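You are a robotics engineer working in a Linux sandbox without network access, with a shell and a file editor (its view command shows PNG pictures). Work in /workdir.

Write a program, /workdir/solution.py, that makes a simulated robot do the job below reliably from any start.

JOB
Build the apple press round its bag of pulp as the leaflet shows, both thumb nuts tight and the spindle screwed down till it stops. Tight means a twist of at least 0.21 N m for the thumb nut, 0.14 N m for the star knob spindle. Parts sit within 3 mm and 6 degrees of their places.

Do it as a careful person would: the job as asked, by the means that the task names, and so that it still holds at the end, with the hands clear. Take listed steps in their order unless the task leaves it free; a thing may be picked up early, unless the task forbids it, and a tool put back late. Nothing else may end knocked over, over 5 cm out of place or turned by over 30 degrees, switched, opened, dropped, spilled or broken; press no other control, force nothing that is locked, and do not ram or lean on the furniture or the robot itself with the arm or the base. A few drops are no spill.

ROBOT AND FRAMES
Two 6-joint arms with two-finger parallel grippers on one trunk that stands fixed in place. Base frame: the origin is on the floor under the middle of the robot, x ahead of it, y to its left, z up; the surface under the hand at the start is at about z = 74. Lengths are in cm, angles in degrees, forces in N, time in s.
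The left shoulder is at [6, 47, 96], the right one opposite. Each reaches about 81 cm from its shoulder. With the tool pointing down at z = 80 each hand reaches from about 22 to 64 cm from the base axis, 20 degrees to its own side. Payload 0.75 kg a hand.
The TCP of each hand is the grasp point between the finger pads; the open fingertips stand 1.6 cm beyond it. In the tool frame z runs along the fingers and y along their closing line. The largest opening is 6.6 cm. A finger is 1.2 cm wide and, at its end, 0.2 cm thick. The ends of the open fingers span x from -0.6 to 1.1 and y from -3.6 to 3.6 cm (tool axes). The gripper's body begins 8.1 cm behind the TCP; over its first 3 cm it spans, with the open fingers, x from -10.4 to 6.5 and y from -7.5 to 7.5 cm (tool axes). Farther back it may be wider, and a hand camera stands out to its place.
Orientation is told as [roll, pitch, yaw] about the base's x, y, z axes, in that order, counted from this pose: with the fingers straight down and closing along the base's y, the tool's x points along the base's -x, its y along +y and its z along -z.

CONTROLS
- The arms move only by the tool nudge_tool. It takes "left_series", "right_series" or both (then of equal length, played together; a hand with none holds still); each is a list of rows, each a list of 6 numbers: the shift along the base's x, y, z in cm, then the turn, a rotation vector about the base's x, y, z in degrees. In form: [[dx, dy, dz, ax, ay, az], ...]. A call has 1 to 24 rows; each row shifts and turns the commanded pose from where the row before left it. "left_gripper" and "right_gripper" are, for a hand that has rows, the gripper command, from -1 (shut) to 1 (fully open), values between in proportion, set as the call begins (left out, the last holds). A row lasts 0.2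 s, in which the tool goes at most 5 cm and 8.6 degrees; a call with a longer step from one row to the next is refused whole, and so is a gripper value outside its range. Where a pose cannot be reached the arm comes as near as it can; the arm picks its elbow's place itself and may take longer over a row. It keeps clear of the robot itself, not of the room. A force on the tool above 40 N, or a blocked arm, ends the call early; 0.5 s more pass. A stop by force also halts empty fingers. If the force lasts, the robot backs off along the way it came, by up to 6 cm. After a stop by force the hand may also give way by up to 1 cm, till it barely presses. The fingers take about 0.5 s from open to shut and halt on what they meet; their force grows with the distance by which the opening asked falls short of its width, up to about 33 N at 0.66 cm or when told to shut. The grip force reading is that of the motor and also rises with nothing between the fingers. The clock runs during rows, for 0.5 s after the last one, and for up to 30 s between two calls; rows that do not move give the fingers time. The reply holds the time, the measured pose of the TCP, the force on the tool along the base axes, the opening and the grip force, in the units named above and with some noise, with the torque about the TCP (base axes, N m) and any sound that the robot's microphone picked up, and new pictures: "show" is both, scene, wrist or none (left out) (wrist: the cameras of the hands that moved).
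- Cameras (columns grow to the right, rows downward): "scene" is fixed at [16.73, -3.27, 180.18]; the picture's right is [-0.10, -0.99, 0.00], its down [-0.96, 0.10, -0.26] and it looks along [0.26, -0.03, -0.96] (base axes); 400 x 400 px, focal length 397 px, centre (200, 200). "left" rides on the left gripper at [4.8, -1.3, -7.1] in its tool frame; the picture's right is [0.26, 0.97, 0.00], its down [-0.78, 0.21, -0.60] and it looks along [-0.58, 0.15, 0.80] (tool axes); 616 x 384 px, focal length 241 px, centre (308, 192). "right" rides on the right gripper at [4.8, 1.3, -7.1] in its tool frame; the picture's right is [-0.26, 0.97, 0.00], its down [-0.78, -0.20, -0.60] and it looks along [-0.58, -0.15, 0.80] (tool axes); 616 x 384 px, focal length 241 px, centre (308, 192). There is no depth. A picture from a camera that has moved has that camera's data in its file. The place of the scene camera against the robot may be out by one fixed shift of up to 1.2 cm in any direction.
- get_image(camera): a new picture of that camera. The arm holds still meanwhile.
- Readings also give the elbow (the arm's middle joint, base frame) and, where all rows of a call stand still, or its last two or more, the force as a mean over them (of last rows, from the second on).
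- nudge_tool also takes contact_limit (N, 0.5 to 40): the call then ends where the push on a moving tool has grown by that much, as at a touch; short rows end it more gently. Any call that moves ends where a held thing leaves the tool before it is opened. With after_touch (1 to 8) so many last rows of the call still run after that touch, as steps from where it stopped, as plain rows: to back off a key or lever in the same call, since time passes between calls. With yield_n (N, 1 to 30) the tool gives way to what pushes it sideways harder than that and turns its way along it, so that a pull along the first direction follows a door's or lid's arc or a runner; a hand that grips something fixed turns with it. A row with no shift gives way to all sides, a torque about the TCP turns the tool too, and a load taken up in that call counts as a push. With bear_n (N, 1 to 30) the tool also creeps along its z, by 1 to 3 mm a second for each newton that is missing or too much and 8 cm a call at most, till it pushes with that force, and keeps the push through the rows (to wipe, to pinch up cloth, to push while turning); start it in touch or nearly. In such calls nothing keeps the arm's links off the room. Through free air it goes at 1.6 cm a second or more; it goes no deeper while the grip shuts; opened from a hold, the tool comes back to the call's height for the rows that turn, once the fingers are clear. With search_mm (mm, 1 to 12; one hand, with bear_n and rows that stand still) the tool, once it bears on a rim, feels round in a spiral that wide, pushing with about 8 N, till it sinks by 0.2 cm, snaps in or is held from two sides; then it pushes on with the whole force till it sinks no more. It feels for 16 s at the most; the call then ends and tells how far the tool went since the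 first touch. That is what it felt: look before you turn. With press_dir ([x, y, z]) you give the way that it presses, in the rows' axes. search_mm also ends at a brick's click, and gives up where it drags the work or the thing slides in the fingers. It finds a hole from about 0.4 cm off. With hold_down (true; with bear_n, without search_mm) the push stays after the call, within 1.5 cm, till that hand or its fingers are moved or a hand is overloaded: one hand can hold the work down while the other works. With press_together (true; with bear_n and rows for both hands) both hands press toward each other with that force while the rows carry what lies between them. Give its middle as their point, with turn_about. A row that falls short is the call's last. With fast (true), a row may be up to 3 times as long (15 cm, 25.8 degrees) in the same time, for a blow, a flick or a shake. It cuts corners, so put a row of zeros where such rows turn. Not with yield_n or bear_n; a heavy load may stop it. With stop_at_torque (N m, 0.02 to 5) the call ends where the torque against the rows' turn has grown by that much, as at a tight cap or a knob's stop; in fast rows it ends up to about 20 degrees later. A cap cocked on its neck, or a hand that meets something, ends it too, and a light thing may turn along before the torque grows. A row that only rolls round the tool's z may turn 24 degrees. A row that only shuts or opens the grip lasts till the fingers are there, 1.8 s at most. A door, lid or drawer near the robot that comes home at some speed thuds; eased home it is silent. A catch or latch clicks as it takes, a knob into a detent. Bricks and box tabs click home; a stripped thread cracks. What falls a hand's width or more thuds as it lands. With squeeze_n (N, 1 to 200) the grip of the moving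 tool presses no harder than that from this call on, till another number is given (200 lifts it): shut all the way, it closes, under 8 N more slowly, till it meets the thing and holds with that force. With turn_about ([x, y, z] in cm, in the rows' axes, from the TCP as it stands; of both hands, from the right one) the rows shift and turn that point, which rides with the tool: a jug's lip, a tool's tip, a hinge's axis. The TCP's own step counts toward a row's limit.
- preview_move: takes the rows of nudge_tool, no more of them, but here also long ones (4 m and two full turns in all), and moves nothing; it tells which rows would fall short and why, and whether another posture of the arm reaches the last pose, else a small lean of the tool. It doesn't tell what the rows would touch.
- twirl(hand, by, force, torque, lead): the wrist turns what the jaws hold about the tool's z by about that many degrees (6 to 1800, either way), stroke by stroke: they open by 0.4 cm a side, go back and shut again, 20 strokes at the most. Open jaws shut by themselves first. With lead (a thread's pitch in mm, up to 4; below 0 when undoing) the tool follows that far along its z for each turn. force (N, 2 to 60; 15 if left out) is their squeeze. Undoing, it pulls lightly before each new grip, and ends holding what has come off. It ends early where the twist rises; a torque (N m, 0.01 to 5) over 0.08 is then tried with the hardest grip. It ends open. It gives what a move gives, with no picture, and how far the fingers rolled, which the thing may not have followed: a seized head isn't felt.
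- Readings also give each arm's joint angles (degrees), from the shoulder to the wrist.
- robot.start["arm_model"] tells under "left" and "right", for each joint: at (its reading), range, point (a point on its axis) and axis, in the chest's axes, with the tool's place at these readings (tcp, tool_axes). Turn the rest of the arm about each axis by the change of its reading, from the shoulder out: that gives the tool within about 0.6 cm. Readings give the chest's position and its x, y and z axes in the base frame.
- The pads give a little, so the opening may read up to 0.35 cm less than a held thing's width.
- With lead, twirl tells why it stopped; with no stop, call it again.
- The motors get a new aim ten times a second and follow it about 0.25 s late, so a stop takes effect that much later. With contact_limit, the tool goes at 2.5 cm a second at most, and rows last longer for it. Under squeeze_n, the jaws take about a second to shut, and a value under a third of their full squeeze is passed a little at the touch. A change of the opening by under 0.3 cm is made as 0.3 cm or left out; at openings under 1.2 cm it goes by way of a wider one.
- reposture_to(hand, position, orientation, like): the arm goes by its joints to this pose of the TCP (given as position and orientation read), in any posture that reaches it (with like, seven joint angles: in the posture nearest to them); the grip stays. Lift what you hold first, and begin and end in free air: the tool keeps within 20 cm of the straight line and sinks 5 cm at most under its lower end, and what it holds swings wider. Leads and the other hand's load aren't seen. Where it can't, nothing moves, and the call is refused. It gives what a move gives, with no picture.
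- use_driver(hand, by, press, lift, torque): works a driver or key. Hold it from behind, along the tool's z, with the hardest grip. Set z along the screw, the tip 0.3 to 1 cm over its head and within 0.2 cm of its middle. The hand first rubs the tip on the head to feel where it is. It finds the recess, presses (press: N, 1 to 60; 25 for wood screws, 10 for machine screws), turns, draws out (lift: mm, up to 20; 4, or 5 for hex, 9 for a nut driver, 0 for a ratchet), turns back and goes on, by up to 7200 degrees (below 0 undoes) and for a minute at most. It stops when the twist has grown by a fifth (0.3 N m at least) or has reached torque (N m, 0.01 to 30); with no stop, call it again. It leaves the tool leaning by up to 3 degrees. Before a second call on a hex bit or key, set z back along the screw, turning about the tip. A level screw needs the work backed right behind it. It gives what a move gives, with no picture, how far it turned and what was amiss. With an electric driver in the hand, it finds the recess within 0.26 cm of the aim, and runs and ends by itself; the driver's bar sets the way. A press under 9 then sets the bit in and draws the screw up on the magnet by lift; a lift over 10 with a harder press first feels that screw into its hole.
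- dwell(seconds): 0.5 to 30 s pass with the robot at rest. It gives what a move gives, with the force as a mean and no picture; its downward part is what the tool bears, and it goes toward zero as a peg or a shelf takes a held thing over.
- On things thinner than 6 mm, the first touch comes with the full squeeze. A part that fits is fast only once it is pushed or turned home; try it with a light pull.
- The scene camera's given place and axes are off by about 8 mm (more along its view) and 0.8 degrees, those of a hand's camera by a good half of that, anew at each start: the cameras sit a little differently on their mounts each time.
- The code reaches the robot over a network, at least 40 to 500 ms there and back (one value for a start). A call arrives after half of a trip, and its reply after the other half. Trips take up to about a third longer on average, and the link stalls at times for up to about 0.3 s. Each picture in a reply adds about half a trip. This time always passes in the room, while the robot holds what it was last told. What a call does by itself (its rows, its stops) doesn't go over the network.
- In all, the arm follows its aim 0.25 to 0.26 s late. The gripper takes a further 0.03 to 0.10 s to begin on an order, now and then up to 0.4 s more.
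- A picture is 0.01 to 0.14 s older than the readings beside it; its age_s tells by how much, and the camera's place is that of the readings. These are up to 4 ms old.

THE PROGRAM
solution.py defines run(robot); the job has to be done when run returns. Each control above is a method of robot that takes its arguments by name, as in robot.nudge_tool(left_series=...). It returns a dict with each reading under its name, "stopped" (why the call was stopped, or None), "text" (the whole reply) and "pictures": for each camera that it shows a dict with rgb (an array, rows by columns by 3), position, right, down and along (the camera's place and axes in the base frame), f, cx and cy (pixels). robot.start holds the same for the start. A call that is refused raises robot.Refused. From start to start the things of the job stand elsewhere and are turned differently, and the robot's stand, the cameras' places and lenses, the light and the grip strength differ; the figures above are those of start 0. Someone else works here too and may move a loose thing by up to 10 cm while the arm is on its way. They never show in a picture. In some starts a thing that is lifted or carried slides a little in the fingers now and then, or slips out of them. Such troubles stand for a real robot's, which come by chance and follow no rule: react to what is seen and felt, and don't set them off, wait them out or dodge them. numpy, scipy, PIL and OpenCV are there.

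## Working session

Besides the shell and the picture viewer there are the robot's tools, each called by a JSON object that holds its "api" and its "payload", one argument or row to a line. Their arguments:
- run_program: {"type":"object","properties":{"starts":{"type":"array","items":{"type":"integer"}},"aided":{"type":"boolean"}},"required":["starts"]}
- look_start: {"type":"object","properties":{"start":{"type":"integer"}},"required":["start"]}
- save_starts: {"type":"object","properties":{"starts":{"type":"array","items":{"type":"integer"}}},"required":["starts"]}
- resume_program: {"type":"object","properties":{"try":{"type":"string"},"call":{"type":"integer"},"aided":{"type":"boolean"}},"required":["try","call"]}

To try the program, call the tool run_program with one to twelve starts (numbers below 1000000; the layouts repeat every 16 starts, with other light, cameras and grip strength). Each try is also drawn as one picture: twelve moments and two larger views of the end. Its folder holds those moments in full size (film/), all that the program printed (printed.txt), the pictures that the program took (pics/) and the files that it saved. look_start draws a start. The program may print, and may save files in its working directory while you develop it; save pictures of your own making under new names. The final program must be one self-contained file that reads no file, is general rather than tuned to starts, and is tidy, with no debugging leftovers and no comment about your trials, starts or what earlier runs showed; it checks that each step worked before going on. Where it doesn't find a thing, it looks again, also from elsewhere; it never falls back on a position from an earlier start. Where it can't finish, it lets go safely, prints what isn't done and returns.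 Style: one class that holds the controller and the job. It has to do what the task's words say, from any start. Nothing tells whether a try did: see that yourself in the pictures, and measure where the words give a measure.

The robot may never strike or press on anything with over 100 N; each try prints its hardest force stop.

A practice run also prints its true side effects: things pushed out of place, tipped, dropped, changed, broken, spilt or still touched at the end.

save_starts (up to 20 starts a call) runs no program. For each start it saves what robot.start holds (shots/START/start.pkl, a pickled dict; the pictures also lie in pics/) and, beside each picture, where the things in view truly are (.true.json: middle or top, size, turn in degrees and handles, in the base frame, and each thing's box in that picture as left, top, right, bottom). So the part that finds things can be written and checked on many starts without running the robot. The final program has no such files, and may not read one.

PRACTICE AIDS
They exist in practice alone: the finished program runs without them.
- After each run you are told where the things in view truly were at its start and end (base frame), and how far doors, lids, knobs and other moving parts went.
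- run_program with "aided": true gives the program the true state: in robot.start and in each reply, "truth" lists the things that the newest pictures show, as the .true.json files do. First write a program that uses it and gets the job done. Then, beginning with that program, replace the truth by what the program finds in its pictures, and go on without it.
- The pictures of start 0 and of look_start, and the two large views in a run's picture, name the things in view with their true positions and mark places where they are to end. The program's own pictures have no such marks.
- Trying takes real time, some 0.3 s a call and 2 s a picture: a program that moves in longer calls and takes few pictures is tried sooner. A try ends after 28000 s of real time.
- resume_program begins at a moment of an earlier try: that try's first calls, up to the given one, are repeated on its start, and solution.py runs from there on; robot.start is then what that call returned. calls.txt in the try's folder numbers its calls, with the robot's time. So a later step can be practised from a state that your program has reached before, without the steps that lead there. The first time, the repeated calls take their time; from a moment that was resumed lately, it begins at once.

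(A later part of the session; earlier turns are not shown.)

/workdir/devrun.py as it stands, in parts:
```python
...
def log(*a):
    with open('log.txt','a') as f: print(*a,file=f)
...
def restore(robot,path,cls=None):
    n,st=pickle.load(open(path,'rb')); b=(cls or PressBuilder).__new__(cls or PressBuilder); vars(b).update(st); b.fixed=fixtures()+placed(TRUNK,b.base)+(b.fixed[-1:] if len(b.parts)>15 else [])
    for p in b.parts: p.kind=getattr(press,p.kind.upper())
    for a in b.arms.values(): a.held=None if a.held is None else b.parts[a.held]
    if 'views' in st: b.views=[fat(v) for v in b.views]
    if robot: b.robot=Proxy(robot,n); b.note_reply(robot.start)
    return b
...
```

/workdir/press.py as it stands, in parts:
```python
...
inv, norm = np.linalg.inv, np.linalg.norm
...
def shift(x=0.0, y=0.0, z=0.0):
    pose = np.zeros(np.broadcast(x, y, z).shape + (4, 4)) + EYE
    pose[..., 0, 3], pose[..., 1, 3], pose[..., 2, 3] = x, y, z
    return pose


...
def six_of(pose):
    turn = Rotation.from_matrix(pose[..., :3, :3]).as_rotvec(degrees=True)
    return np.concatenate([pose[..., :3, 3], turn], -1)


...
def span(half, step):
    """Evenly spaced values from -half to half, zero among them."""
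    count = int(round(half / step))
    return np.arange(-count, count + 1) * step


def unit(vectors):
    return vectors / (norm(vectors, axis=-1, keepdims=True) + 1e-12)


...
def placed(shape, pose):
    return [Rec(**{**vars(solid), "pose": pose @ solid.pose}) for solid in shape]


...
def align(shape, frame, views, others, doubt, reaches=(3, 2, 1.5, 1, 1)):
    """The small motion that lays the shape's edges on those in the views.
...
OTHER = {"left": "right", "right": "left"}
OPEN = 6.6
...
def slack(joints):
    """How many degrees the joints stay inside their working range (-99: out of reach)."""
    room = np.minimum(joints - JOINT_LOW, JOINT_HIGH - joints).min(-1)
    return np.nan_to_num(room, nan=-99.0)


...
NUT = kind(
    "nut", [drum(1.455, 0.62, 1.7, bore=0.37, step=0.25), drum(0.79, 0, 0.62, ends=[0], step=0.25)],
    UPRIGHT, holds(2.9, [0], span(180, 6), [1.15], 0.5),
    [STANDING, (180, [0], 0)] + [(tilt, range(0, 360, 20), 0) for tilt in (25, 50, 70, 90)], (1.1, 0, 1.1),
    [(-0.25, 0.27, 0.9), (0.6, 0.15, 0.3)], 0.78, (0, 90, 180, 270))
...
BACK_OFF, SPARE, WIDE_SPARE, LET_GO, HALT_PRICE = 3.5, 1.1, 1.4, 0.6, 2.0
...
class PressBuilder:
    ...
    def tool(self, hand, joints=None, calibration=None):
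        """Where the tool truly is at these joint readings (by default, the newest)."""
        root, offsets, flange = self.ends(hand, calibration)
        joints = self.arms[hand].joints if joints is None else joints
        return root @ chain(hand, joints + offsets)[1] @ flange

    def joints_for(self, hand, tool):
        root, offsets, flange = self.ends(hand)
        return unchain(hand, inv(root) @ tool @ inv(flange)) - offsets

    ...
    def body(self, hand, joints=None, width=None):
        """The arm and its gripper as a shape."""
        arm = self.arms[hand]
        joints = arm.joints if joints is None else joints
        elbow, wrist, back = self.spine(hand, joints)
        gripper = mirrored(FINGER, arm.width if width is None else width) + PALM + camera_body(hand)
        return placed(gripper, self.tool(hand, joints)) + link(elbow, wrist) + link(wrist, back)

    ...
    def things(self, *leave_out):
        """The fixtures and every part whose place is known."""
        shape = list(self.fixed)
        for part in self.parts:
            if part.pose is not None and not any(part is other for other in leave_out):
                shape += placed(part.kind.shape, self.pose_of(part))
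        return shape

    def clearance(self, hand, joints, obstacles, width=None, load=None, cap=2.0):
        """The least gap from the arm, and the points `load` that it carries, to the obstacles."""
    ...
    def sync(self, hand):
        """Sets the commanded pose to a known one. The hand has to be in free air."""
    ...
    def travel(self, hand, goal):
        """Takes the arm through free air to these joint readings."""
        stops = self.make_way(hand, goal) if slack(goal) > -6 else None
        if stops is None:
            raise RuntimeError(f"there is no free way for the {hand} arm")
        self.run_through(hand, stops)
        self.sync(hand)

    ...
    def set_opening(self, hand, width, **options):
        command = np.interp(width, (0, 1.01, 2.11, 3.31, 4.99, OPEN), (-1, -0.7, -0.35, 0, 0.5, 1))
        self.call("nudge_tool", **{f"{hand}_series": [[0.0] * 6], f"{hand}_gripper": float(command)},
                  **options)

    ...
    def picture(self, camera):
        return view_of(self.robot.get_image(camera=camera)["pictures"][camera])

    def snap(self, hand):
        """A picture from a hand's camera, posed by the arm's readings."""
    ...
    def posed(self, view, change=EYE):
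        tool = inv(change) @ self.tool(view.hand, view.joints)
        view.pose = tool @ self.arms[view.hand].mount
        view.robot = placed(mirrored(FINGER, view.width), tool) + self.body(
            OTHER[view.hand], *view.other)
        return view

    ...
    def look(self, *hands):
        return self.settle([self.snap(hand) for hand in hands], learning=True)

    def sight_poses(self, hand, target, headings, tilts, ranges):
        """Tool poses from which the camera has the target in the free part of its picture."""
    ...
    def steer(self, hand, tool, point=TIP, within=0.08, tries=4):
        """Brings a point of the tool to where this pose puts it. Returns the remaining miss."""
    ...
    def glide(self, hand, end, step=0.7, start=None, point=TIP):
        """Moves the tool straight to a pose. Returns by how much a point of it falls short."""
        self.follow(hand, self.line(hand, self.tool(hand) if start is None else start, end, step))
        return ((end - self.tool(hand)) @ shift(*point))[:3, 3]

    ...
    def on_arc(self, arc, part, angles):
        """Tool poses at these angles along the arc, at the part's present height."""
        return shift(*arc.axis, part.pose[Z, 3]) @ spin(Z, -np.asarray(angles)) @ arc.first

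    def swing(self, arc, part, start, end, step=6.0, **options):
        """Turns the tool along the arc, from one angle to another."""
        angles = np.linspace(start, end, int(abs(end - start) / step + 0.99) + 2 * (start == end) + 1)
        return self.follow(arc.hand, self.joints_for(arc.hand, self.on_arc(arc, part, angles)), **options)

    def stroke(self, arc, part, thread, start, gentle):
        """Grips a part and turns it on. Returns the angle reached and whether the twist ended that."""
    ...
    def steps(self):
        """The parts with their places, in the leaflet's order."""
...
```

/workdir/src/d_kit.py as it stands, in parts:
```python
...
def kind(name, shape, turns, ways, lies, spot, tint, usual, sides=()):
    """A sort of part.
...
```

View /workdir/v/m.png

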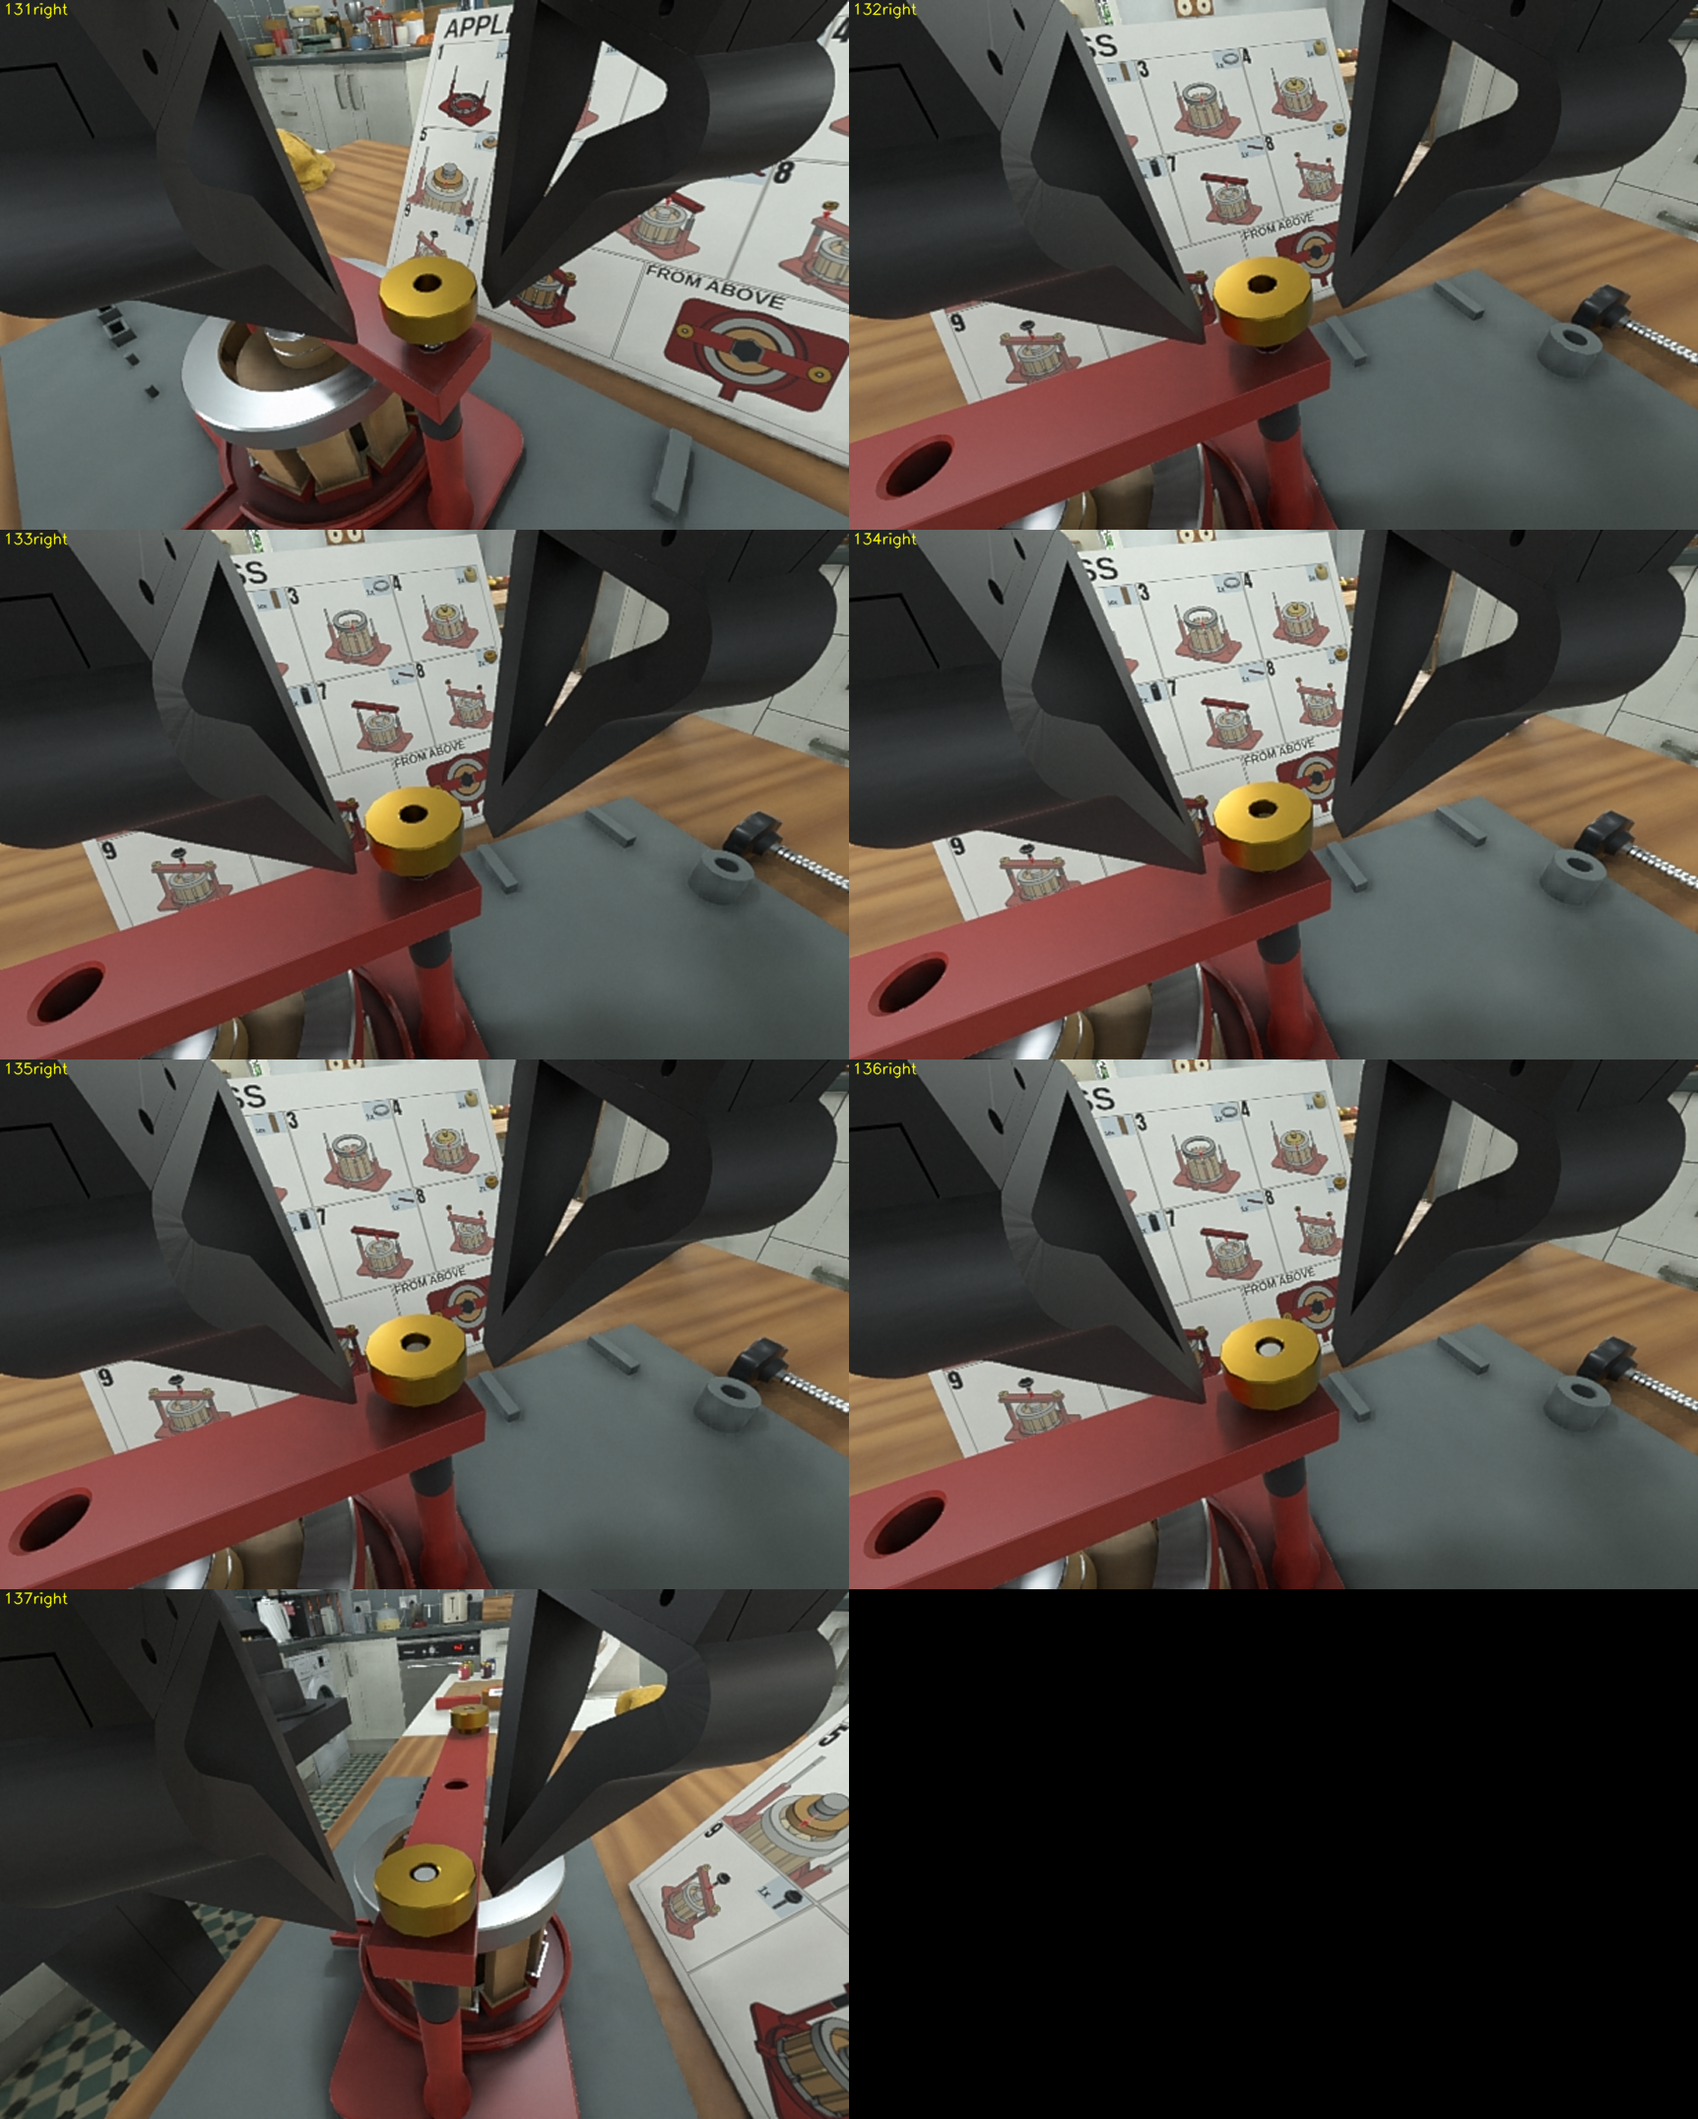

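```bash
cd /workdir; cat > exp2.py <<'E'
import sys; sys.path.insert(0,'/workdir')
from devrun import *
def prepare(robot):
    b=restore(robot,'/workdir/runs/040_start45/step16.ck')
    target=list(b.steps())[17][1]; part=[p for p in b.parts if p.kind is NUT and p.pose[2,3]<5][0]; part.pose=target.pose.copy()
    for h in b.arms: b.sync(h)
    arc=b.arc(part,target); arc.axis=target.pose[:2,3]; hand=arc.hand; o=OTHER[hand]
    obst=b.things()
    for a in (0,42,84,126): obst=obst+b.body(hand,b.joints_for(hand,b.on_arc(arc,part,a)),5)
    tools=b.sight_poses(o,np.array([0,-3,14.]),span(75,15),np.arange(10,90,10),(25,30,36))[0]; J=b.joints_for(o,tools); rays=np.array([0,-3,14.])-(tools@b.arms[o].mount)[:,:3,3]
    cost=norm(rays,axis=1)/10+6*(unit(rays)[:,0]-.3)**2+6*(unit(rays)[:,2]+.5)**2+1e3*(slack(J)<4)
    for k in np.argsort(cost):
        if b.clearance(o,J[k],obst,cap=4)[0]>3.5: b.travel(o,J[k]); log('eye',rays[k]); break
    b.set_opening(hand,min(arc.width+WIDE_SPARE,OPEN)); door=b.on_arc(arc,part,arc.door)
    b.travel(hand,b.joints_for(hand,door@shift(z=-BACK_OFF))); b.steer(hand,door@shift(z=-2.5),within=.12); b.glide(hand,door)
    v0=b.look(o)[0]
    P={k:[p for p in b.parts if p.kind is getattr(press,k)][0] for k in ('BEAM','HOOP','PLATE')}
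    def see(tag):
        v=b.picture(o); v.pose=v0.pose; v.robot=v0.robot[:6]+b.body(hand); out=[]
        for k,p in P.items():
            f=align(placed(p.kind.shape,p.pose),p.pose,[v],b.things(p),[.3,.05,.05,.3,.3,1 if k=='BEAM' else .01],(4,3,2,1.5,1,1))
            pose=f.change@p.pose
            out.append('%s %+.2f'%(k[0],pose[0,3])+(' yaw %+.2f'%six_of(pose)[5] if k=='BEAM' else '')+' (%.1f)'%f.share)
        log(tag,' '.join(out),b.arms[hand].force,'w %.2f'%b.arms[hand].width)
    return b,part,target,arc,hand,see
E
cat > solution.py <<'E'
import sys; sys.path.insert(0,'/workdir')
from exp2 import *
@guard
def run(robot):
    b,part,target,arc,hand,see=prepare(robot); angle=arc.door; arm=b.arms[hand]
    see('start')
    for sq in 200,200,200,15,15,6,6,3,3,200:
        b.swing(arc,part,angle,0); b.sync(hand); b.steer(hand,b.on_arc(arc,part,0),within=.12)
        b.set_opening(hand,0,squeeze_n=sq); log('SQUEEZE',sq); see(' shut')
        for a in 0,42,84:
            b.swing(arc,part,a,a+42); see(' %d %s'%(a+42,(b.tool(hand)-b.on_arc(arc,part,a+42))[:3,3]))
        b.set_opening(hand,min(arc.width+WIDE_SPARE,OPEN),squeeze_n=200); see(' open'); angle=126
        part.pose=shift(z=-.125*126/360)@part.pose
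E
```

```text
(no output)
```

{"api": "resume_program", "payload": {
  "try": "040_start45",
  "call": 1241
}}

```text
start 45: the program ran to its end; ended at 2107 s after 125 calls; force stops 0; side effects: press nut1 is still touched; picture: runs/041_start45/film.png
truly, at the start (base frame, cm): stave middle [61.5, 26.0, 79.1], turned -90.0 degrees; stave middle [61.5, 20.2, 79.1], turned -90.0 degrees; stave middle [61.5, 14.4, 79.1], turned -90.0 degrees; stave middle [53.0, 26.0, 79.1], turned -90.0 degrees; stave middle [53.0, 20.2, 79.1], turned -90.0 degrees; stave middle [53.0, 14.4, 79.1], turned -90.0 degrees; stave middle [53.0, 8.6, 79.1], turned -90.0 degrees; stave middle [44.5, 26.0, 79.1], turned -90.0 degrees; stave middle [44.5, 20.2, 79.1], turned -90.0 degrees; steel hoop middle [40.5, -33.1, 75.8], turned 76.0 degrees; apple pulp bag middle [43.1, -51.9, 78.0], turned 13.0 degrees; pressing plate middle [55.5, -27.0, 76.8], turned -90.0 degrees; cross beam middle [63.5, -34.0, 76.9], turned -90.0 degrees; black sleeve middle [35.9, -9.3, 76.7], turned 12.0 degrees; black sleeve middle [36.2, -3.1, 76.7], turned -68.0 degrees; thumb nut middle [38.0, 24.0, 75.7], turned -90.0 degrees
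truly, at the end (base frame, cm): stave middle [53.0, -13.2, 81.7], turned -179.0 degrees; stave middle [49.9, -12.2, 81.7], turned -36.0 degrees; stave middle [48.0, -9.7, 81.7], turned -71.0 degrees; steel hoop middle [52.9, -7.9, 85.5], turned -179.0 degrees; apple pulp bag middle [52.8, -7.9, 81.5], turned 173.0 degrees; pressing plate middle [52.7, -8.0, 85.2], turned -89.0 degrees; cross beam middle [52.9, -7.9, 90.1], turned -89.0 degrees; black sleeve middle [53.1, -17.7, 87.5], turned -17.0 degrees; thumb nut middle [52.9, 1.9, 91.7], turned -18.0 degrees; thumb nut middle [53.1, -17.7, 92.1], turned -52.0 degrees; star knob spindle middle [53.6, -49.8, 76.2], turned 92.0 degrees; press base middle [51.6, -7.9, 83.7], turned -89.0 degrees; press parts board middle [50.9, -8.0, 75.9], turned -90.0 degrees; press leaflet middle [79.5, -16.5, 87.3], turned -87.0 degrees
```

```bash
cd /workdir; cat runs/041_start45/log.txt | cut -c1-150
```

```text
eye [  8.43 -18.69 -14.3 ]
  fix left 0.54 91 [ 0.01 -0.01  0.03  0.01 -0.02  0.03]
start B -0.03 yaw -179.18 (0.7) H -0.07 (0.7) P -0.14 (0.7) [ 0.  -0.3  2.6] w 4.24
SQUEEZE 200
 shut B -0.02 yaw -179.33 (0.8) H -0.11 (0.7) P -0.17 (0.7) [8.3 5.2 0.9] w 2.80
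 42 [ 0.21 -0.04 -0.21] B -0.03 yaw -179.36 (0.8) H -0.11 (0.7) P -0.17 (0.7) [17.7  8.4 -0.3] w 2.71
 84 [ 0.09  0.03 -0.2 ] B -0.03 yaw -179.39 (0.8) H -0.10 (0.7) P -0.17 (0.7) [14.5  8.8 -0.2] w 2.70
 126 [ 0.06  0.16 -0.21] B -0.04 yaw -179.35 (0.8) H -0.11 (0.7) P -0.18 (0.7) [-1.1 -3.  -0.4] w 2.70
 open B -0.03 yaw -179.38 (0.8) H -0.10 (0.7) P -0.17 (0.7) [-3.6 -4.  -0.5] w 4.30
SQUEEZE 200
 shut B -0.07 yaw -179.40 (0.8) H -0.10 (0.7) P -0.19 (0.6) [-6.8 -3.6 -1.2] w 2.80
 42 [ 0.2  -0.08  0.08] B -0.07 yaw -179.37 (0.7) H -0.10 (0.6) P -0.20 (0.6) [12.6  5.8  0.2] w 2.71
 84 [ 0.05 -0.01  0.06] B -0.09 yaw -179.39 (0.7) H -0.10 (0.7) P -0.21 (0.7) [11.9  7.1  0.5] w 2.70
 126 [0.03 0.13 0.06] B -0.10 yaw -179.48 (0.7) H -0.12 (0.6) P -0.21 (0.6) [-5.6 -4.7 -0.6] w 2.70
 open B -0.11 yaw -179.27 (0.7) H -0.11 (0.6) P -0.20 (0.6) [-4.1 -3.6 -1.1] w 4.30
SQUEEZE 200
 shut B -0.18 yaw -179.31 (0.7) H -0.08 (0.6) P -0.21 (0.5) [-3.2 -1.6 -2.1] w 2.80
 42 [0.18 0.02 0.1 ] B -0.19 yaw -179.32 (0.7) H -0.09 (0.6) P -0.20 (0.5) [13.9  7.5  0.1] w 2.72
 84 [0.11 0.07 0.08] B -0.20 yaw -179.30 (0.6) H -0.10 (0.6) P -0.20 (0.5) [12.2  6.  -2. ] w 2.71
 126 [0.12 0.13 0.08] B -0.21 yaw -179.29 (0.6) H -0.09 (0.6) P -0.22 (0.5) [-3.2 -3.2 -0.1] w 2.71
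 open B -0.21 yaw -179.34 (0.6) H -0.08 (0.6) P -0.23 (0.5) [-0.9 -0.4  0.1] w 4.31
SQUEEZE 15
 shut B -0.25 yaw -179.36 (0.6) H -0.11 (0.6) P -0.20 (0.5) [2.9 1.8 0.6] w 2.86
 42 [ 0.17 -0.14  0.16] B -0.25 yaw -179.30 (0.6) H -0.11 (0.6) P -0.20 (0.5) [12.6  6.2 -0.1] w 2.73
 84 [ 0.01 -0.06  0.15] B -0.26 yaw -179.33 (0.6) H -0.11 (0.6) P -0.18 (0.4) [10.4  4.8  0. ] w 2.73
 126 [-0.04  0.12  0.13] B -0.26 yaw -179.33 (0.6) H -0.10 (0.6) P -0.19 (0.4) [-4.7 -4.1  0.1] w 2.73
 open B -0.25 yaw -179.29 (0.6) H -0.10 (0.6) P -0.21 (0.4) [-5.9 -4.3 -1. ] w 4.23
SQUEEZE 15
 shut B -0.27 yaw -179.41 (0.6) H -0.11 (0.6) P -0.21 (0.4) [-6.5 -4.9  0.6] w 2.86
 42 [0.18 0.04 0.12] B -0.29 yaw -179.44 (0.6) H -0.11 (0.6) P -0.21 (0.4) [13.5  7.1  0.6] w 2.85
 84 [ 0.02 -0.03  0.1 ] B -0.28 yaw -179.42 (0.6) H -0.12 (0.6) P -0.22 (0.3) [10.3  6.2  0.2] w 2.73
 126 [-0.02  0.13  0.09] B -0.30 yaw -179.44 (0.6) H -0.11 (0.6) P -0.23 (0.3) [-4.9 -4.3 -1.4] w 2.73
 open B -0.30 yaw -179.40 (0.6) H -0.11 (0.6) P -0.21 (0.3) [-7.4 -5.3  0.3] w 4.23
SQUEEZE 6
 shut B -0.30 yaw -179.40 (0.6) H -0.12 (0.6) P -0.22 (0.3) [10.2  4.6  0.5] w 2.91
 42 [ 0.16 -0.08  0.18] B -0.30 yaw -179.35 (0.6) H -0.11 (0.6) P -0.20 (0.3) [11.9  6.5  0.9] w 2.76
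 84 [ 0.03 -0.01  0.18] B -0.30 yaw -179.37 (0.6) H -0.13 (0.6) P -0.20 (0.3) [8.1 4.7 0.5] w 2.76
 126 [-0.01  0.1   0.09] B -0.31 yaw -179.44 (0.6) H -0.11 (0.6) P -0.20 (0.3) [-4.1 -4.5 -0.1] w 2.76
 open B -0.30 yaw -179.41 (0.6) H -0.11 (0.6) P -0.20 (0.3) [-6.7 -6.4 -0.9] w 4.26
SQUEEZE 6
 shut B -0.31 yaw -179.44 (0.6) H -0.12 (0.6) P -0.19 (0.3) [3.  0.9 1.6] w 2.89
 42 [0.18 0.08 0.17] B -0.31 yaw -179.38 (0.6) H -0.12 (0.6) P -0.19 (0.3) [11.1  6.1  0.9] w 2.83
 84 [0.08 0.03 0.15] B -0.32 yaw -179.39 (0.6) H -0.13 (0.6) P -0.18 (0.3) [9.9 6.7 0.2] w 2.76
 126 [0.   0.14 0.08] B -0.33 yaw -179.41 (0.6) H -0.11 (0.6) P -0.20 (0.3) [-3.6 -3.9 -3. ] w 2.77
 open B -0.32 yaw -179.49 (0.6) H -0.10 (0.6) P -0.21 (0.3) [-5.7 -5.  -1.4] w 4.27
SQUEEZE 3
 shut B -0.33 yaw -179.45 (0.6) H -0.11 (0.6) P -0.19 (0.3) [-1.4 -0.4 -1.9] w 2.91
 42 [ 0.1  -0.28 -0.05] B -0.33 yaw -179.42 (0.6) H -0.12 (0.6) P -0.19 (0.3) [11.1  5.3  0.8] w 2.76
 84 [-0.13 -0.15 -0.05] B -0.34 yaw -179.51 (0.5) H -0.12 (0.6) P -0.21 (0.3) [10.2  6.  -0.1] w 2.77
 126 [-0.28  0.11 -0.17] B -0.35 yaw -179.54 (0.6) H -0.11 (0.6) P -0.21 (0.3) [-3.6 -3.5  0. ] w 2.79
 open B -0.34 yaw -179.50 (0.6) H -0.11 (0.6) P -0.19 (0.3) [-6.3 -4.9 -1.4] w 4.29
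SQUEEZE 3
 shut B -0.35 yaw -179.60 (0.6) H -0.12 (0.6) P -0.21 (0.3) [-9.4 -6.6  0. ] w 2.93
  ! 1332 nudge_tool stopped in row 7 (right hand): the held thing left the tool; the commanded  {}
Traceback (most recent call last):
  File "/workdir/devrun.py", line 44, in run
    try: f(robot)
         ~^^^^^^^
  File "solution.py", line 11, in run
    b.swing(arc,part,a,a+42); see(' %d %s'%(a+42,(b.tool(hand)-b.on_arc(arc,part,a+42))[:3,3]))
    ~~~~~~~^^^^^^^^^^^^^^^^^
  File "/workdir/press.py", line 1664, in swing
    return self.follow(arc.hand, self.joints_for(arc.hand, self.on_arc(arc, part, angles)), **options)
           ~~~~~~~~~~~^^^^^^^^^^^^^^^^^^^^^^^^^^^^^^^^^^^^^^^^^^^^^^^^^^^^^^^^^^^^^^^^^^^^^^^^^^^^^^^^
  File "/workdir/press.py", line 836, in follow
    return self.send(hand, path[1:] + sag(path[1:]) + arm.trim + FRICTION * push, **options)
           ~~~~~~~~~^^^^^^^^^^^^^^^^^^^^^^^^^^^^^^^^^^^^^^^^^^^^^^^^^^^^^^^^^^^^^^^^^^^^^^^^
  File "/workdir/press.py", line 825, in send
    raise RuntimeError(f"the {hand} arm stopped short: {reply['stopped']}")
RuntimeError: the right arm stopped short: stopped in row 7 (right hand): the held thing left the tool; the commanded pose is now the measured one

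END calls 1332 wall 123 cpu 3
```

```bash
cd /workdir; python - <<'E'
s=open('exp2.py').read()
s=s.replace("v=b.picture(o); v.pose=v0.pose; v.robot=v0.robot[:6]+b.body(hand); out=[]","v=b.snap(o); b.posed(v,b.fix(v,[.08]*3+[.12]*3).change); out=[]")
s=s.replace("' yaw %+.2f'%six_of(pose)[5]","' yaw %+.2f'%six_of(pose@inv(p.pose))[5]")
open('exp2.py','w').write(s)
E
cat > solution.py <<'E'
import sys; sys.path.insert(0,'/workdir')
from exp2 import *
@guard
def run(robot):
    b,part,target,arc,hand,see=prepare(robot); angle=arc.door; arm=b.arms[hand]; thread=target.thread; stops=0
    see('start')
    so=b.set_opening
    def hook(h,w,**k):
        if part.pose[2,3]<17.0: see('   before %.1f'%w)
        so(h,w,**k)
        if w>0 or part.pose[2,3]<17.0: see('   after %.1f'%w)
    b.set_opening=hook
    for count in range(30):
        start = (angle - 3) % thread.flats if stops else 0
        b.swing(arc, part, angle, start)
        angle, stiff = b.stroke(arc, part, thread, start, stops > 0)
        stops = stops + 1 if stiff else 0
        if stops > 2: break
    b.sync(hand); see('sync')
    b.swing(arc, part, angle, arc.door); see('door')
    b.glide(hand, b.on_arc(arc, part, arc.door) @ shift(z=-BACK_OFF)); see('out')
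E
```

```text
(no output)
```

{"api": "resume_program", "payload": {
  "try": "040_start45",
  "call": 1241
}}

```text
start 45: the program ran to its end; ended at 2272 s after 200 calls; force stops 0; side effects: none; picture: runs/042_start45/film.png
truly, at the start (base frame, cm): stave middle [61.5, 26.0, 79.1], turned -90.0 degrees; stave middle [61.5, 20.2, 79.1], turned -90.0 degrees; stave middle [61.5, 14.4, 79.1], turned -90.0 degrees; stave middle [53.0, 26.0, 79.1], turned -90.0 degrees; stave middle [53.0, 20.2, 79.1], turned -90.0 degrees; stave middle [53.0, 14.4, 79.1], turned -90.0 degrees; stave middle [53.0, 8.6, 79.1], turned -90.0 degrees; stave middle [44.5, 26.0, 79.1], turned -90.0 degrees; stave middle [44.5, 20.2, 79.1], turned -90.0 degrees; steel hoop middle [40.5, -33.1, 75.8], turned 76.0 degrees; apple pulp bag middle [43.1, -51.9, 78.0], turned 13.0 degrees; pressing plate middle [55.5, -27.0, 76.8], turned -90.0 degrees; cross beam middle [63.5, -34.0, 76.9], turned -90.0 degrees; black sleeve middle [35.9, -9.3, 76.7], turned 12.0 degrees; black sleeve middle [36.2, -3.1, 76.7], turned -68.0 degrees; thumb nut middle [38.0, 24.0, 75.7], turned -90.0 degrees
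truly, at the end (base frame, cm): stave middle [53.0, -13.2, 81.7], turned -179.0 degrees; stave middle [49.8, -12.2, 81.7], turned -36.0 degrees; stave middle [49.8, -3.8, 81.7], turned -143.0 degrees; stave middle [47.9, -9.7, 81.7], turned -71.0 degrees; stave middle [47.8, -6.4, 81.7], turned -107.0 degrees; steel hoop middle [52.8, -8.0, 85.5], turned -179.0 degrees; apple pulp bag middle [52.6, -7.9, 81.5], turned 173.0 degrees; pressing plate middle [52.4, -8.0, 85.2], turned -89.0 degrees; cross beam middle [52.8, -7.9, 90.1], turned -89.0 degrees; black sleeve middle [53.0, -17.7, 87.5], turned -17.0 degrees; thumb nut middle [52.8, 1.9, 91.7], turned -18.0 degrees; thumb nut middle [53.0, -17.7, 91.7], turned -19.0 degrees; star knob spindle middle [53.6, -49.8, 76.2], turned 92.0 degrees; press base middle [51.6, -8.0, 83.7], turned -89.0 degrees; press parts board middle [50.9, -8.0, 75.9], turned -90.0 degrees; press leaflet middle [79.5, -16.5, 87.3], turned -87.0 degrees
```

```bash
cd /workdir; cat runs/042_start45/log.txt | cut -c1-150
```

```text
eye [  8.43 -18.69 -14.3 ]
  fix left 0.52 92 [ 0.01 -0.02  0.03  0.02 -0.04  0.02]
start B -0.03 yaw +0.74 (0.7) H -0.08 (0.7) P -0.14 (0.7) [-1.7 -2.5  1.4] w 4.24
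stroke 0+126 w 2.81 2.71 [0.17 0.14 0.16] False None
   after 4.3 B -0.03 yaw +0.73 (0.7) H -0.11 (0.7) P -0.17 (0.7) [-3.2 -1.7  0.1] w 4.31
stroke 0+126 w 2.72 2.71 [ 0.13  0.14 -0.02] False None
   after 4.3 B -0.00 yaw +0.76 (0.7) H -0.09 (0.7) P -0.15 (0.7) [-2.9 -2.7 -0.6] w 4.31
stroke 0+126 w 2.79 2.71 [0.05 0.12 0.04] False None
   after 4.3 B -0.03 yaw +0.66 (0.8) H -0.09 (0.7) P -0.19 (0.7) [-7.  -5.7 -1.2] w 4.31
stroke 0+126 w 2.81 2.71 [0.13 0.13 0.26] False None
   after 4.3 B -0.03 yaw +0.82 (0.7) H -0.04 (0.6) P -0.22 (0.6) [-4.8 -4.8 -0.5] w 4.31
stroke 0+126 w 2.80 2.71 [ 0.11  0.12 -0.01] False None
   after 4.3 B -0.03 yaw +0.71 (0.7) H -0.05 (0.6) P -0.23 (0.7) [-5.8 -5.3 -0.7] w 4.31
stroke 0+126 w 2.79 2.71 [0.01 0.11 0.01] False None
   after 4.3 B -0.04 yaw +0.62 (0.8) H -0.07 (0.6) P -0.25 (0.7) [-2.9 -2.2 -0.4] w 4.31
stroke 0+126 w 2.81 2.70 [-0.01  0.11 -0.27] False None
   after 4.3 B -0.05 yaw +0.67 (0.8) H -0.08 (0.6) P -0.27 (0.6) [-5.3 -5.2 -2.1] w 4.30
stroke 0+126 w 2.76 2.71 [ 0.03  0.12 -0.03] False None
   after 4.3 B -0.07 yaw +0.67 (0.8) H -0.09 (0.6) P -0.29 (0.6) [-7.1 -6.  -0.8] w 4.31
stroke 0+126 w 2.83 2.70 [-0.03  0.1   0.02] False None
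   after 4.3 B -0.05 yaw +0.63 (0.8) H -0.07 (0.6) P -0.28 (0.6) [-2.9 -3.9  0.5] w 4.30
stroke 0+126 w 2.81 2.70 [-0.04  0.11  0.18] False None
   after 4.3 B -0.08 yaw +0.64 (0.8) H -0.09 (0.6) P -0.30 (0.6) [-0.4 -1.  -0.1] w 4.30
stroke 0+125 w 2.81 2.71 [ 0.08  0.1  -0.04] False None
   after 4.3 B -0.08 yaw +0.63 (0.8) H -0.11 (0.7) P -0.30 (0.6) [-4.5 -2.8 -0.6] w 4.31
stroke 0+126 w 2.80 2.71 [-0.03  0.09 -0.04] False None
   after 4.3 B -0.09 yaw +0.66 (0.8) H -0.11 (0.7) P -0.31 (0.5) [-4.8 -5.2 -1.7] w 4.31
stroke 0+126 w 2.85 2.70 [-0.1   0.11  0.  ] False None
   after 4.3 B -0.09 yaw +0.62 (0.8) H -0.10 (0.7) P -0.32 (0.5) [-6.2 -5.2 -1.5] w 4.30
stroke 0+126 w 2.83 2.71 [-0.01  0.09 -0.06] False None
   after 4.3 B -0.10 yaw +0.62 (0.8) H -0.12 (0.6) P -0.32 (0.5) [-6.6 -5.  -0.5] w 4.31
stroke 0+126 w 2.83 2.80 [0.02 0.11 0.11] False None
   after 4.3 B -0.09 yaw +0.67 (0.8) H -0.11 (0.6) P -0.32 (0.5) [-0.5 -0.4  1.1] w 4.30
   before 0.0 B -0.10 yaw +0.60 (0.8) H -0.13 (0.6) P -0.32 (0.5) [-7.2 -4.8 -0.7] w 4.30
   after 0.0 B -0.10 yaw +0.64 (0.8) H -0.13 (0.6) P -0.34 (0.5) [-5.7 -3.5 -0.4] w 2.88
stroke 0+126 w 2.88 2.88 [0.06 0.1  0.07] False None
   before 4.3 B -0.12 yaw +0.66 (0.8) H -0.14 (0.6) P -0.34 (0.4) [-5.1 -4.8  0. ] w 2.88
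   after 4.3 B -0.12 yaw +0.61 (0.8) H -0.14 (0.6) P -0.34 (0.4) [-3.4 -3.7 -0.5] w 4.28
   before 0.0 B -0.10 yaw +0.62 (0.8) H -0.13 (0.6) P -0.32 (0.5) [-2.  -0.6 -0.6] w 4.28
   after 0.0 B -0.12 yaw +0.62 (0.8) H -0.14 (0.6) P -0.34 (0.4) [-1.1 -0.8 -0.4] w 2.91
  ! 1358 nudge_tool stopped in row 5 (right hand): the torque grew by the amount asked; the com {}
stroke 0+21 w 2.91 2.90 [0.11 0.03 0.09] False True
   before 4.3 B -0.13 yaw +0.60 (0.8) H -0.15 (0.6) P -0.35 (0.4) [-8.4 -3.6 -3.3] w 2.90
   after 4.3 B -0.13 yaw +0.59 (0.8) H -0.15 (0.6) P -0.34 (0.5) [-7.4 -3.8 -1.9] w 4.30
   before 0.0 B -0.11 yaw +0.59 (0.8) H -0.14 (0.6) P -0.34 (0.5) [ 3.2  0.4 -2.6] w 4.30
   after 0.0 B -0.12 yaw +0.59 (0.8) H -0.15 (0.6) P -0.34 (0.5) [7.8 4.5 0.6] w 2.91
stroke 18+35 w 2.91 2.70 [ 0.03 -0.11  0.1 ] True None
   before 4.3 B -0.13 yaw +0.57 (0.8) H -0.15 (0.6) P -0.34 (0.4) [10.6  3.9  0.1] w 2.70
   after 4.3 B -0.12 yaw +0.62 (0.8) H -0.15 (0.6) P -0.34 (0.5) [9.1 3.9 0.9] w 4.30
   before 0.0 B -0.12 yaw +0.57 (0.8) H -0.15 (0.6) P -0.35 (0.4) [-12.   -6.1  -2. ] w 4.30
   after 0.0 B -0.11 yaw +0.59 (0.8) H -0.14 (0.6) P -0.34 (0.5) [-8.7 -3.   0.3] w 2.80
  ! 1379 nudge_tool stopped in row 3 (right hand): the torque grew by the amount asked; the com {}
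stroke 0+10 w 2.80 2.70 [0.01 0.19 0.21] False True
   before 4.3 B -0.12 yaw +0.57 (0.8) H -0.15 (0.6) P -0.34 (0.5) [-9.  -4.3 -3.7] w 2.70
   after 4.3 B -0.13 yaw +0.59 (0.8) H -0.16 (0.6) P -0.35 (0.4) [-11.4  -5.6  -2. ] w 4.30
   before 0.0 B -0.13 yaw +0.55 (0.8) H -0.16 (0.6) P -0.35 (0.4) [7.2 3.9 0.8] w 4.30
   after 0.0 B -0.13 yaw +0.62 (0.8) H -0.17 (0.6) P -0.34 (0.5) [3.5 2.5 0.4] w 2.74
  ! 1388 nudge_tool stopped in row 4 (right hand): the torque grew by the amount asked; the com {}
stroke 7+3 w 2.74 2.70 [ 0.07  0.1  -0.23] True True
   before 4.3 B -0.13 yaw +0.59 (0.8) H -0.17 (0.6) P -0.35 (0.5) [-10.1  -3.9  -0.5] w 2.70
   after 4.3 B -0.13 yaw +0.58 (0.8) H -0.16 (0.6) P -0.34 (0.4) [-8.8 -4.6 -2.2] w 4.30
   before 0.0 B -0.13 yaw +0.57 (0.8) H -0.16 (0.6) P -0.35 (0.4) [ 1.7  0.8 -3.4] w 4.30
   after 0.0 B -0.15 yaw +0.57 (0.8) H -0.17 (0.6) P -0.36 (0.4) [ 0.2  1.8 -2.7] w 2.72
  ! 1398 nudge_tool stopped in row 5 (right hand): the torque grew by the amount asked; the com {}
stroke 7+5 w 2.72 2.72 [0.04 0.13 0.11] True True
   before 4.3 B -0.14 yaw +0.57 (0.8) H -0.16 (0.6) P -0.36 (0.4) [-6.9 -2.  -0.3] w 2.72
   after 4.3 B -0.13 yaw +0.56 (0.8) H -0.15 (0.6) P -0.35 (0.4) [-8.9 -3.9 -1.8] w 4.32
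sync B -0.14 yaw +0.57 (0.8) H -0.16 (0.6) P -0.35 (0.5) [8.8 4.6 0.9] w 4.32
door B -0.14 yaw +0.57 (0.8) H -0.16 (0.6) P -0.35 (0.4) [10.   5.  -0.6] w 4.32
out B -0.11 yaw +0.62 (0.8) H -0.15 (0.7) P -0.34 (0.5) [ 0.2  0.  -3.8] w 4.32
END calls 1407 wall 222 cpu 3
```

```bash
cd /workdir; cat > solution.py <<'E'
import sys; sys.path.insert(0,'/workdir')
from exp2 import *
@guard
def run(robot):
    b,part,target,arc,hand,see=prepare(robot); angle=arc.door; arm=b.arms[hand]; thread=target.thread; stops=0
    see('start')
    for count in range(30):
        start = (angle - 3) % thread.flats if stops else 0
        b.swing(arc, part, angle, start)
        thread.squeeze=200 if stops else 10
        angle, stiff = b.stroke(arc, part, thread, start, stops > 0); see('  ')
        stops = stops + 1 if stiff else 0
        if stops > 2: break
    b.sync(hand); 
    b.swing(arc, part, angle, arc.door)
    b.glide(hand, b.on_arc(arc, part, arc.door) @ shift(z=-BACK_OFF)); see('out')
E
```

```text
(no output)
```

{"api": "resume_program", "payload": {
  "try": "040_start45",
  "call": 1241
}}

```text
start 45: the program ran to its end; ended at 2255 s after 158 calls; force stops 0; side effects: none; picture: runs/043_start45/film.png
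truly, at the start (base frame, cm): stave middle [61.5, 26.0, 79.1], turned -90.0 degrees; stave middle [61.5, 20.2, 79.1], turned -90.0 degrees; stave middle [61.5, 14.4, 79.1], turned -90.0 degrees; stave middle [53.0, 26.0, 79.1], turned -90.0 degrees; stave middle [53.0, 20.2, 79.1], turned -90.0 degrees; stave middle [53.0, 14.4, 79.1], turned -90.0 degrees; stave middle [53.0, 8.6, 79.1], turned -90.0 degrees; stave middle [44.5, 26.0, 79.1], turned -90.0 degrees; stave middle [44.5, 20.2, 79.1], turned -90.0 degrees; steel hoop middle [40.5, -33.1, 75.8], turned 76.0 degrees; apple pulp bag middle [43.1, -51.9, 78.0], turned 13.0 degrees; pressing plate middle [55.5, -27.0, 76.8], turned -90.0 degrees; cross beam middle [63.5, -34.0, 76.9], turned -90.0 degrees; black sleeve middle [35.9, -9.3, 76.7], turned 12.0 degrees; black sleeve middle [36.2, -3.1, 76.7], turned -68.0 degrees; thumb nut middle [38.0, 24.0, 75.7], turned -90.0 degrees
truly, at the end (base frame, cm): stave middle [53.0, -13.3, 81.7], turned -179.0 degrees; stave middle [49.9, -12.2, 81.7], turned -36.0 degrees; stave middle [49.8, -3.8, 81.7], turned -143.0 degrees; stave middle [47.9, -9.7, 81.7], turned -71.0 degrees; stave middle [47.8, -6.4, 81.7], turned -108.0 degrees; steel hoop middle [52.9, -8.0, 85.5], turned -179.0 degrees; apple pulp bag middle [52.8, -7.9, 81.5], turned 173.0 degrees; pressing plate middle [52.7, -8.0, 85.2], turned -89.0 degrees; cross beam middle [52.9, -7.9, 90.1], turned -89.0 degrees; black sleeve middle [53.0, -17.7, 87.5], turned -17.0 degrees; thumb nut middle [52.8, 1.9, 91.7], turned -18.0 degrees; thumb nut middle [53.0, -17.7, 91.7], turned -17.0 degrees; star knob spindle middle [53.6, -49.8, 76.2], turned 92.0 degrees; press base middle [51.6,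 -8.0, 83.7], turned -89.0 degrees; press parts board middle [50.9, -8.0, 75.9], turned -90.0 degrees; press leaflet middle [79.5, -16.5, 87.3], turned -87.0 degrees
```

```bash
cd /workdir; cat runs/043_start45/log.txt | cut -c1-100 | paste - - | cut -c1-170
```

```text
eye [  8.43 -18.69 -14.3 ]	  fix left 0.52 92 [ 0.01 -0.02  0.03  0.02 -0.04  0.02]
start B -0.04 yaw +0.76 (0.7) H -0.08 (0.7) P -0.14 (0.7) [-1.7 -2.5  1.4] w 4.24	stroke 0+126 w 2.91 2.74 [-0.04  0.16 -0.02] False None
   B -0.00 yaw +0.61 (0.8) H -0.07 (0.7) P -0.14 (0.7) [-3.8 -3.6  0.3] w 4.24	stroke 0+125 w 2.89 2.75 [-0.07  0.13 -0.1 ] False None
   B -0.01 yaw +0.69 (0.7) H -0.07 (0.7) P -0.14 (0.7) [-4.5 -3.5 -0.5] w 4.25	stroke 0+126 w 2.89 2.75 [0.08 0.14 0.15] False None
   B -0.03 yaw +0.78 (0.7) H -0.08 (0.7) P -0.15 (0.7) [-2.7 -1.7  1. ] w 4.25	stroke 0+126 w 2.88 2.75 [ 0.03  0.14 -0.05] False None
   B -0.04 yaw +0.70 (0.7) H -0.08 (0.6) P -0.15 (0.7) [-0.4 -1.6  0. ] w 4.25	stroke 0+126 w 2.88 2.75 [ 0.04  0.12 -0.01] False None
   B -0.03 yaw +0.70 (0.7) H -0.08 (0.7) P -0.14 (0.7) [-1.1 -2.3 -0.9] w 4.25	stroke 0+126 w 2.89 2.75 [-0.03  0.11  0.05] False None
   B -0.03 yaw +0.76 (0.7) H -0.08 (0.7) P -0.15 (0.7) [-7.5 -5.7 -1.6] w 4.25	stroke 0+126 w 2.89 2.75 [-0.02  0.11  0.21] False None
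   B -0.04 yaw +0.64 (0.8) H -0.04 (0.7) P -0.16 (0.7) [-3.7 -2.6 -0.3] w 4.25	stroke 0+126 w 2.88 2.75 [0.07 0.13 0.02] False None
   B -0.06 yaw +0.62 (0.8) H -0.05 (0.6) P -0.18 (0.7) [-6.7 -5.9 -2.4] w 4.25	stroke 0+126 w 2.89 2.75 [-0.05  0.1   0.26] False None
   B -0.06 yaw +0.66 (0.8) H -0.10 (0.7) P -0.17 (0.7) [-2.6 -2.   0.7] w 4.25	stroke 0+126 w 2.89 2.75 [-0.    0.09  0.08] False None
   B -0.06 yaw +0.76 (0.8) H -0.10 (0.7) P -0.16 (0.7) [-3.9 -4.  -0.1] w 4.25	stroke 0+126 w 2.88 2.84 [0.14 0.13 0.32] False None
   B -0.07 yaw +0.67 (0.8) H -0.11 (0.7) P -0.18 (0.7) [-2.8 -3.6  0.4] w 4.24	stroke 0+125 w 2.93 2.75 [-0.09  0.1   0.11] False None
   B -0.08 yaw +0.71 (0.8) H -0.05 (0.7) P -0.19 (0.6) [-7.3 -5.8 -0.6] w 4.25	stroke 0+126 w 2.89 2.76 [-0.    0.09  0.13] False None
   B -0.08 yaw +0.58 (0.8) H -0.06 (0.7) P -0.19 (0.6) [-2.4 -1.8  0.9] w 4.26	stroke 0+126 w 2.90 2.75 [-0.1   0.09  0.05] False None
   B -0.07 yaw +0.62 (0.8) H -0.06 (0.7) P -0.18 (0.7) [-4.6 -3.1 -1.3] w 4.25	stroke 0+126 w 2.89 2.75 [-0.12  0.11 -0.16] False None
   B -0.09 yaw +0.59 (0.8) H -0.07 (0.7) P -0.20 (0.7) [-5.1 -4.4 -1.1] w 4.25	stroke 0+126 w 2.89 2.75 [-0.06  0.12  0.08] False None
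   B -0.09 yaw +0.58 (0.8) H -0.07 (0.7) P -0.21 (0.7) [-2.1 -2.1  0.6] w 4.25	  ! 1346 nudge_tool stopped in row 10 (right hand): the torque grew by the amount asked; th
stroke 0+48 w 2.89 2.79 [0.1  0.26 0.11] False True	   B -0.13 yaw +0.54 (0.8) H -0.09 (0.6) P -0.21 (0.7) [-6.3 -4.6 -1.2] w 4.28
  ! 1352 nudge_tool stopped in row 7 (right hand): the torque grew by the amount asked; the com {}	stroke 45+9 w 2.71 2.70 [ 0.03 -0.09 -0.21] True True
   B -0.11 yaw +0.58 (0.8) H -0.07 (0.6) P -0.23 (0.7) [-1.8 -1.3 -1.1] w 4.30	  ! 1359 nudge_tool stopped in row 4 (right hand): the torque grew by the amount asked; the
stroke 5+4 w 2.72 2.71 [0.05 0.11 0.08] True True	   B -0.13 yaw +0.56 (0.8) H -0.09 (0.7) P -0.25 (0.7) [-6.2 -3.7 -1. ] w 4.31
out B -0.11 yaw +0.58 (0.8) H -0.08 (0.7) P -0.23 (0.7) [-0.2  0.2 -3.5] w 4.31	END calls 1365 wall 188 cpu 2
```

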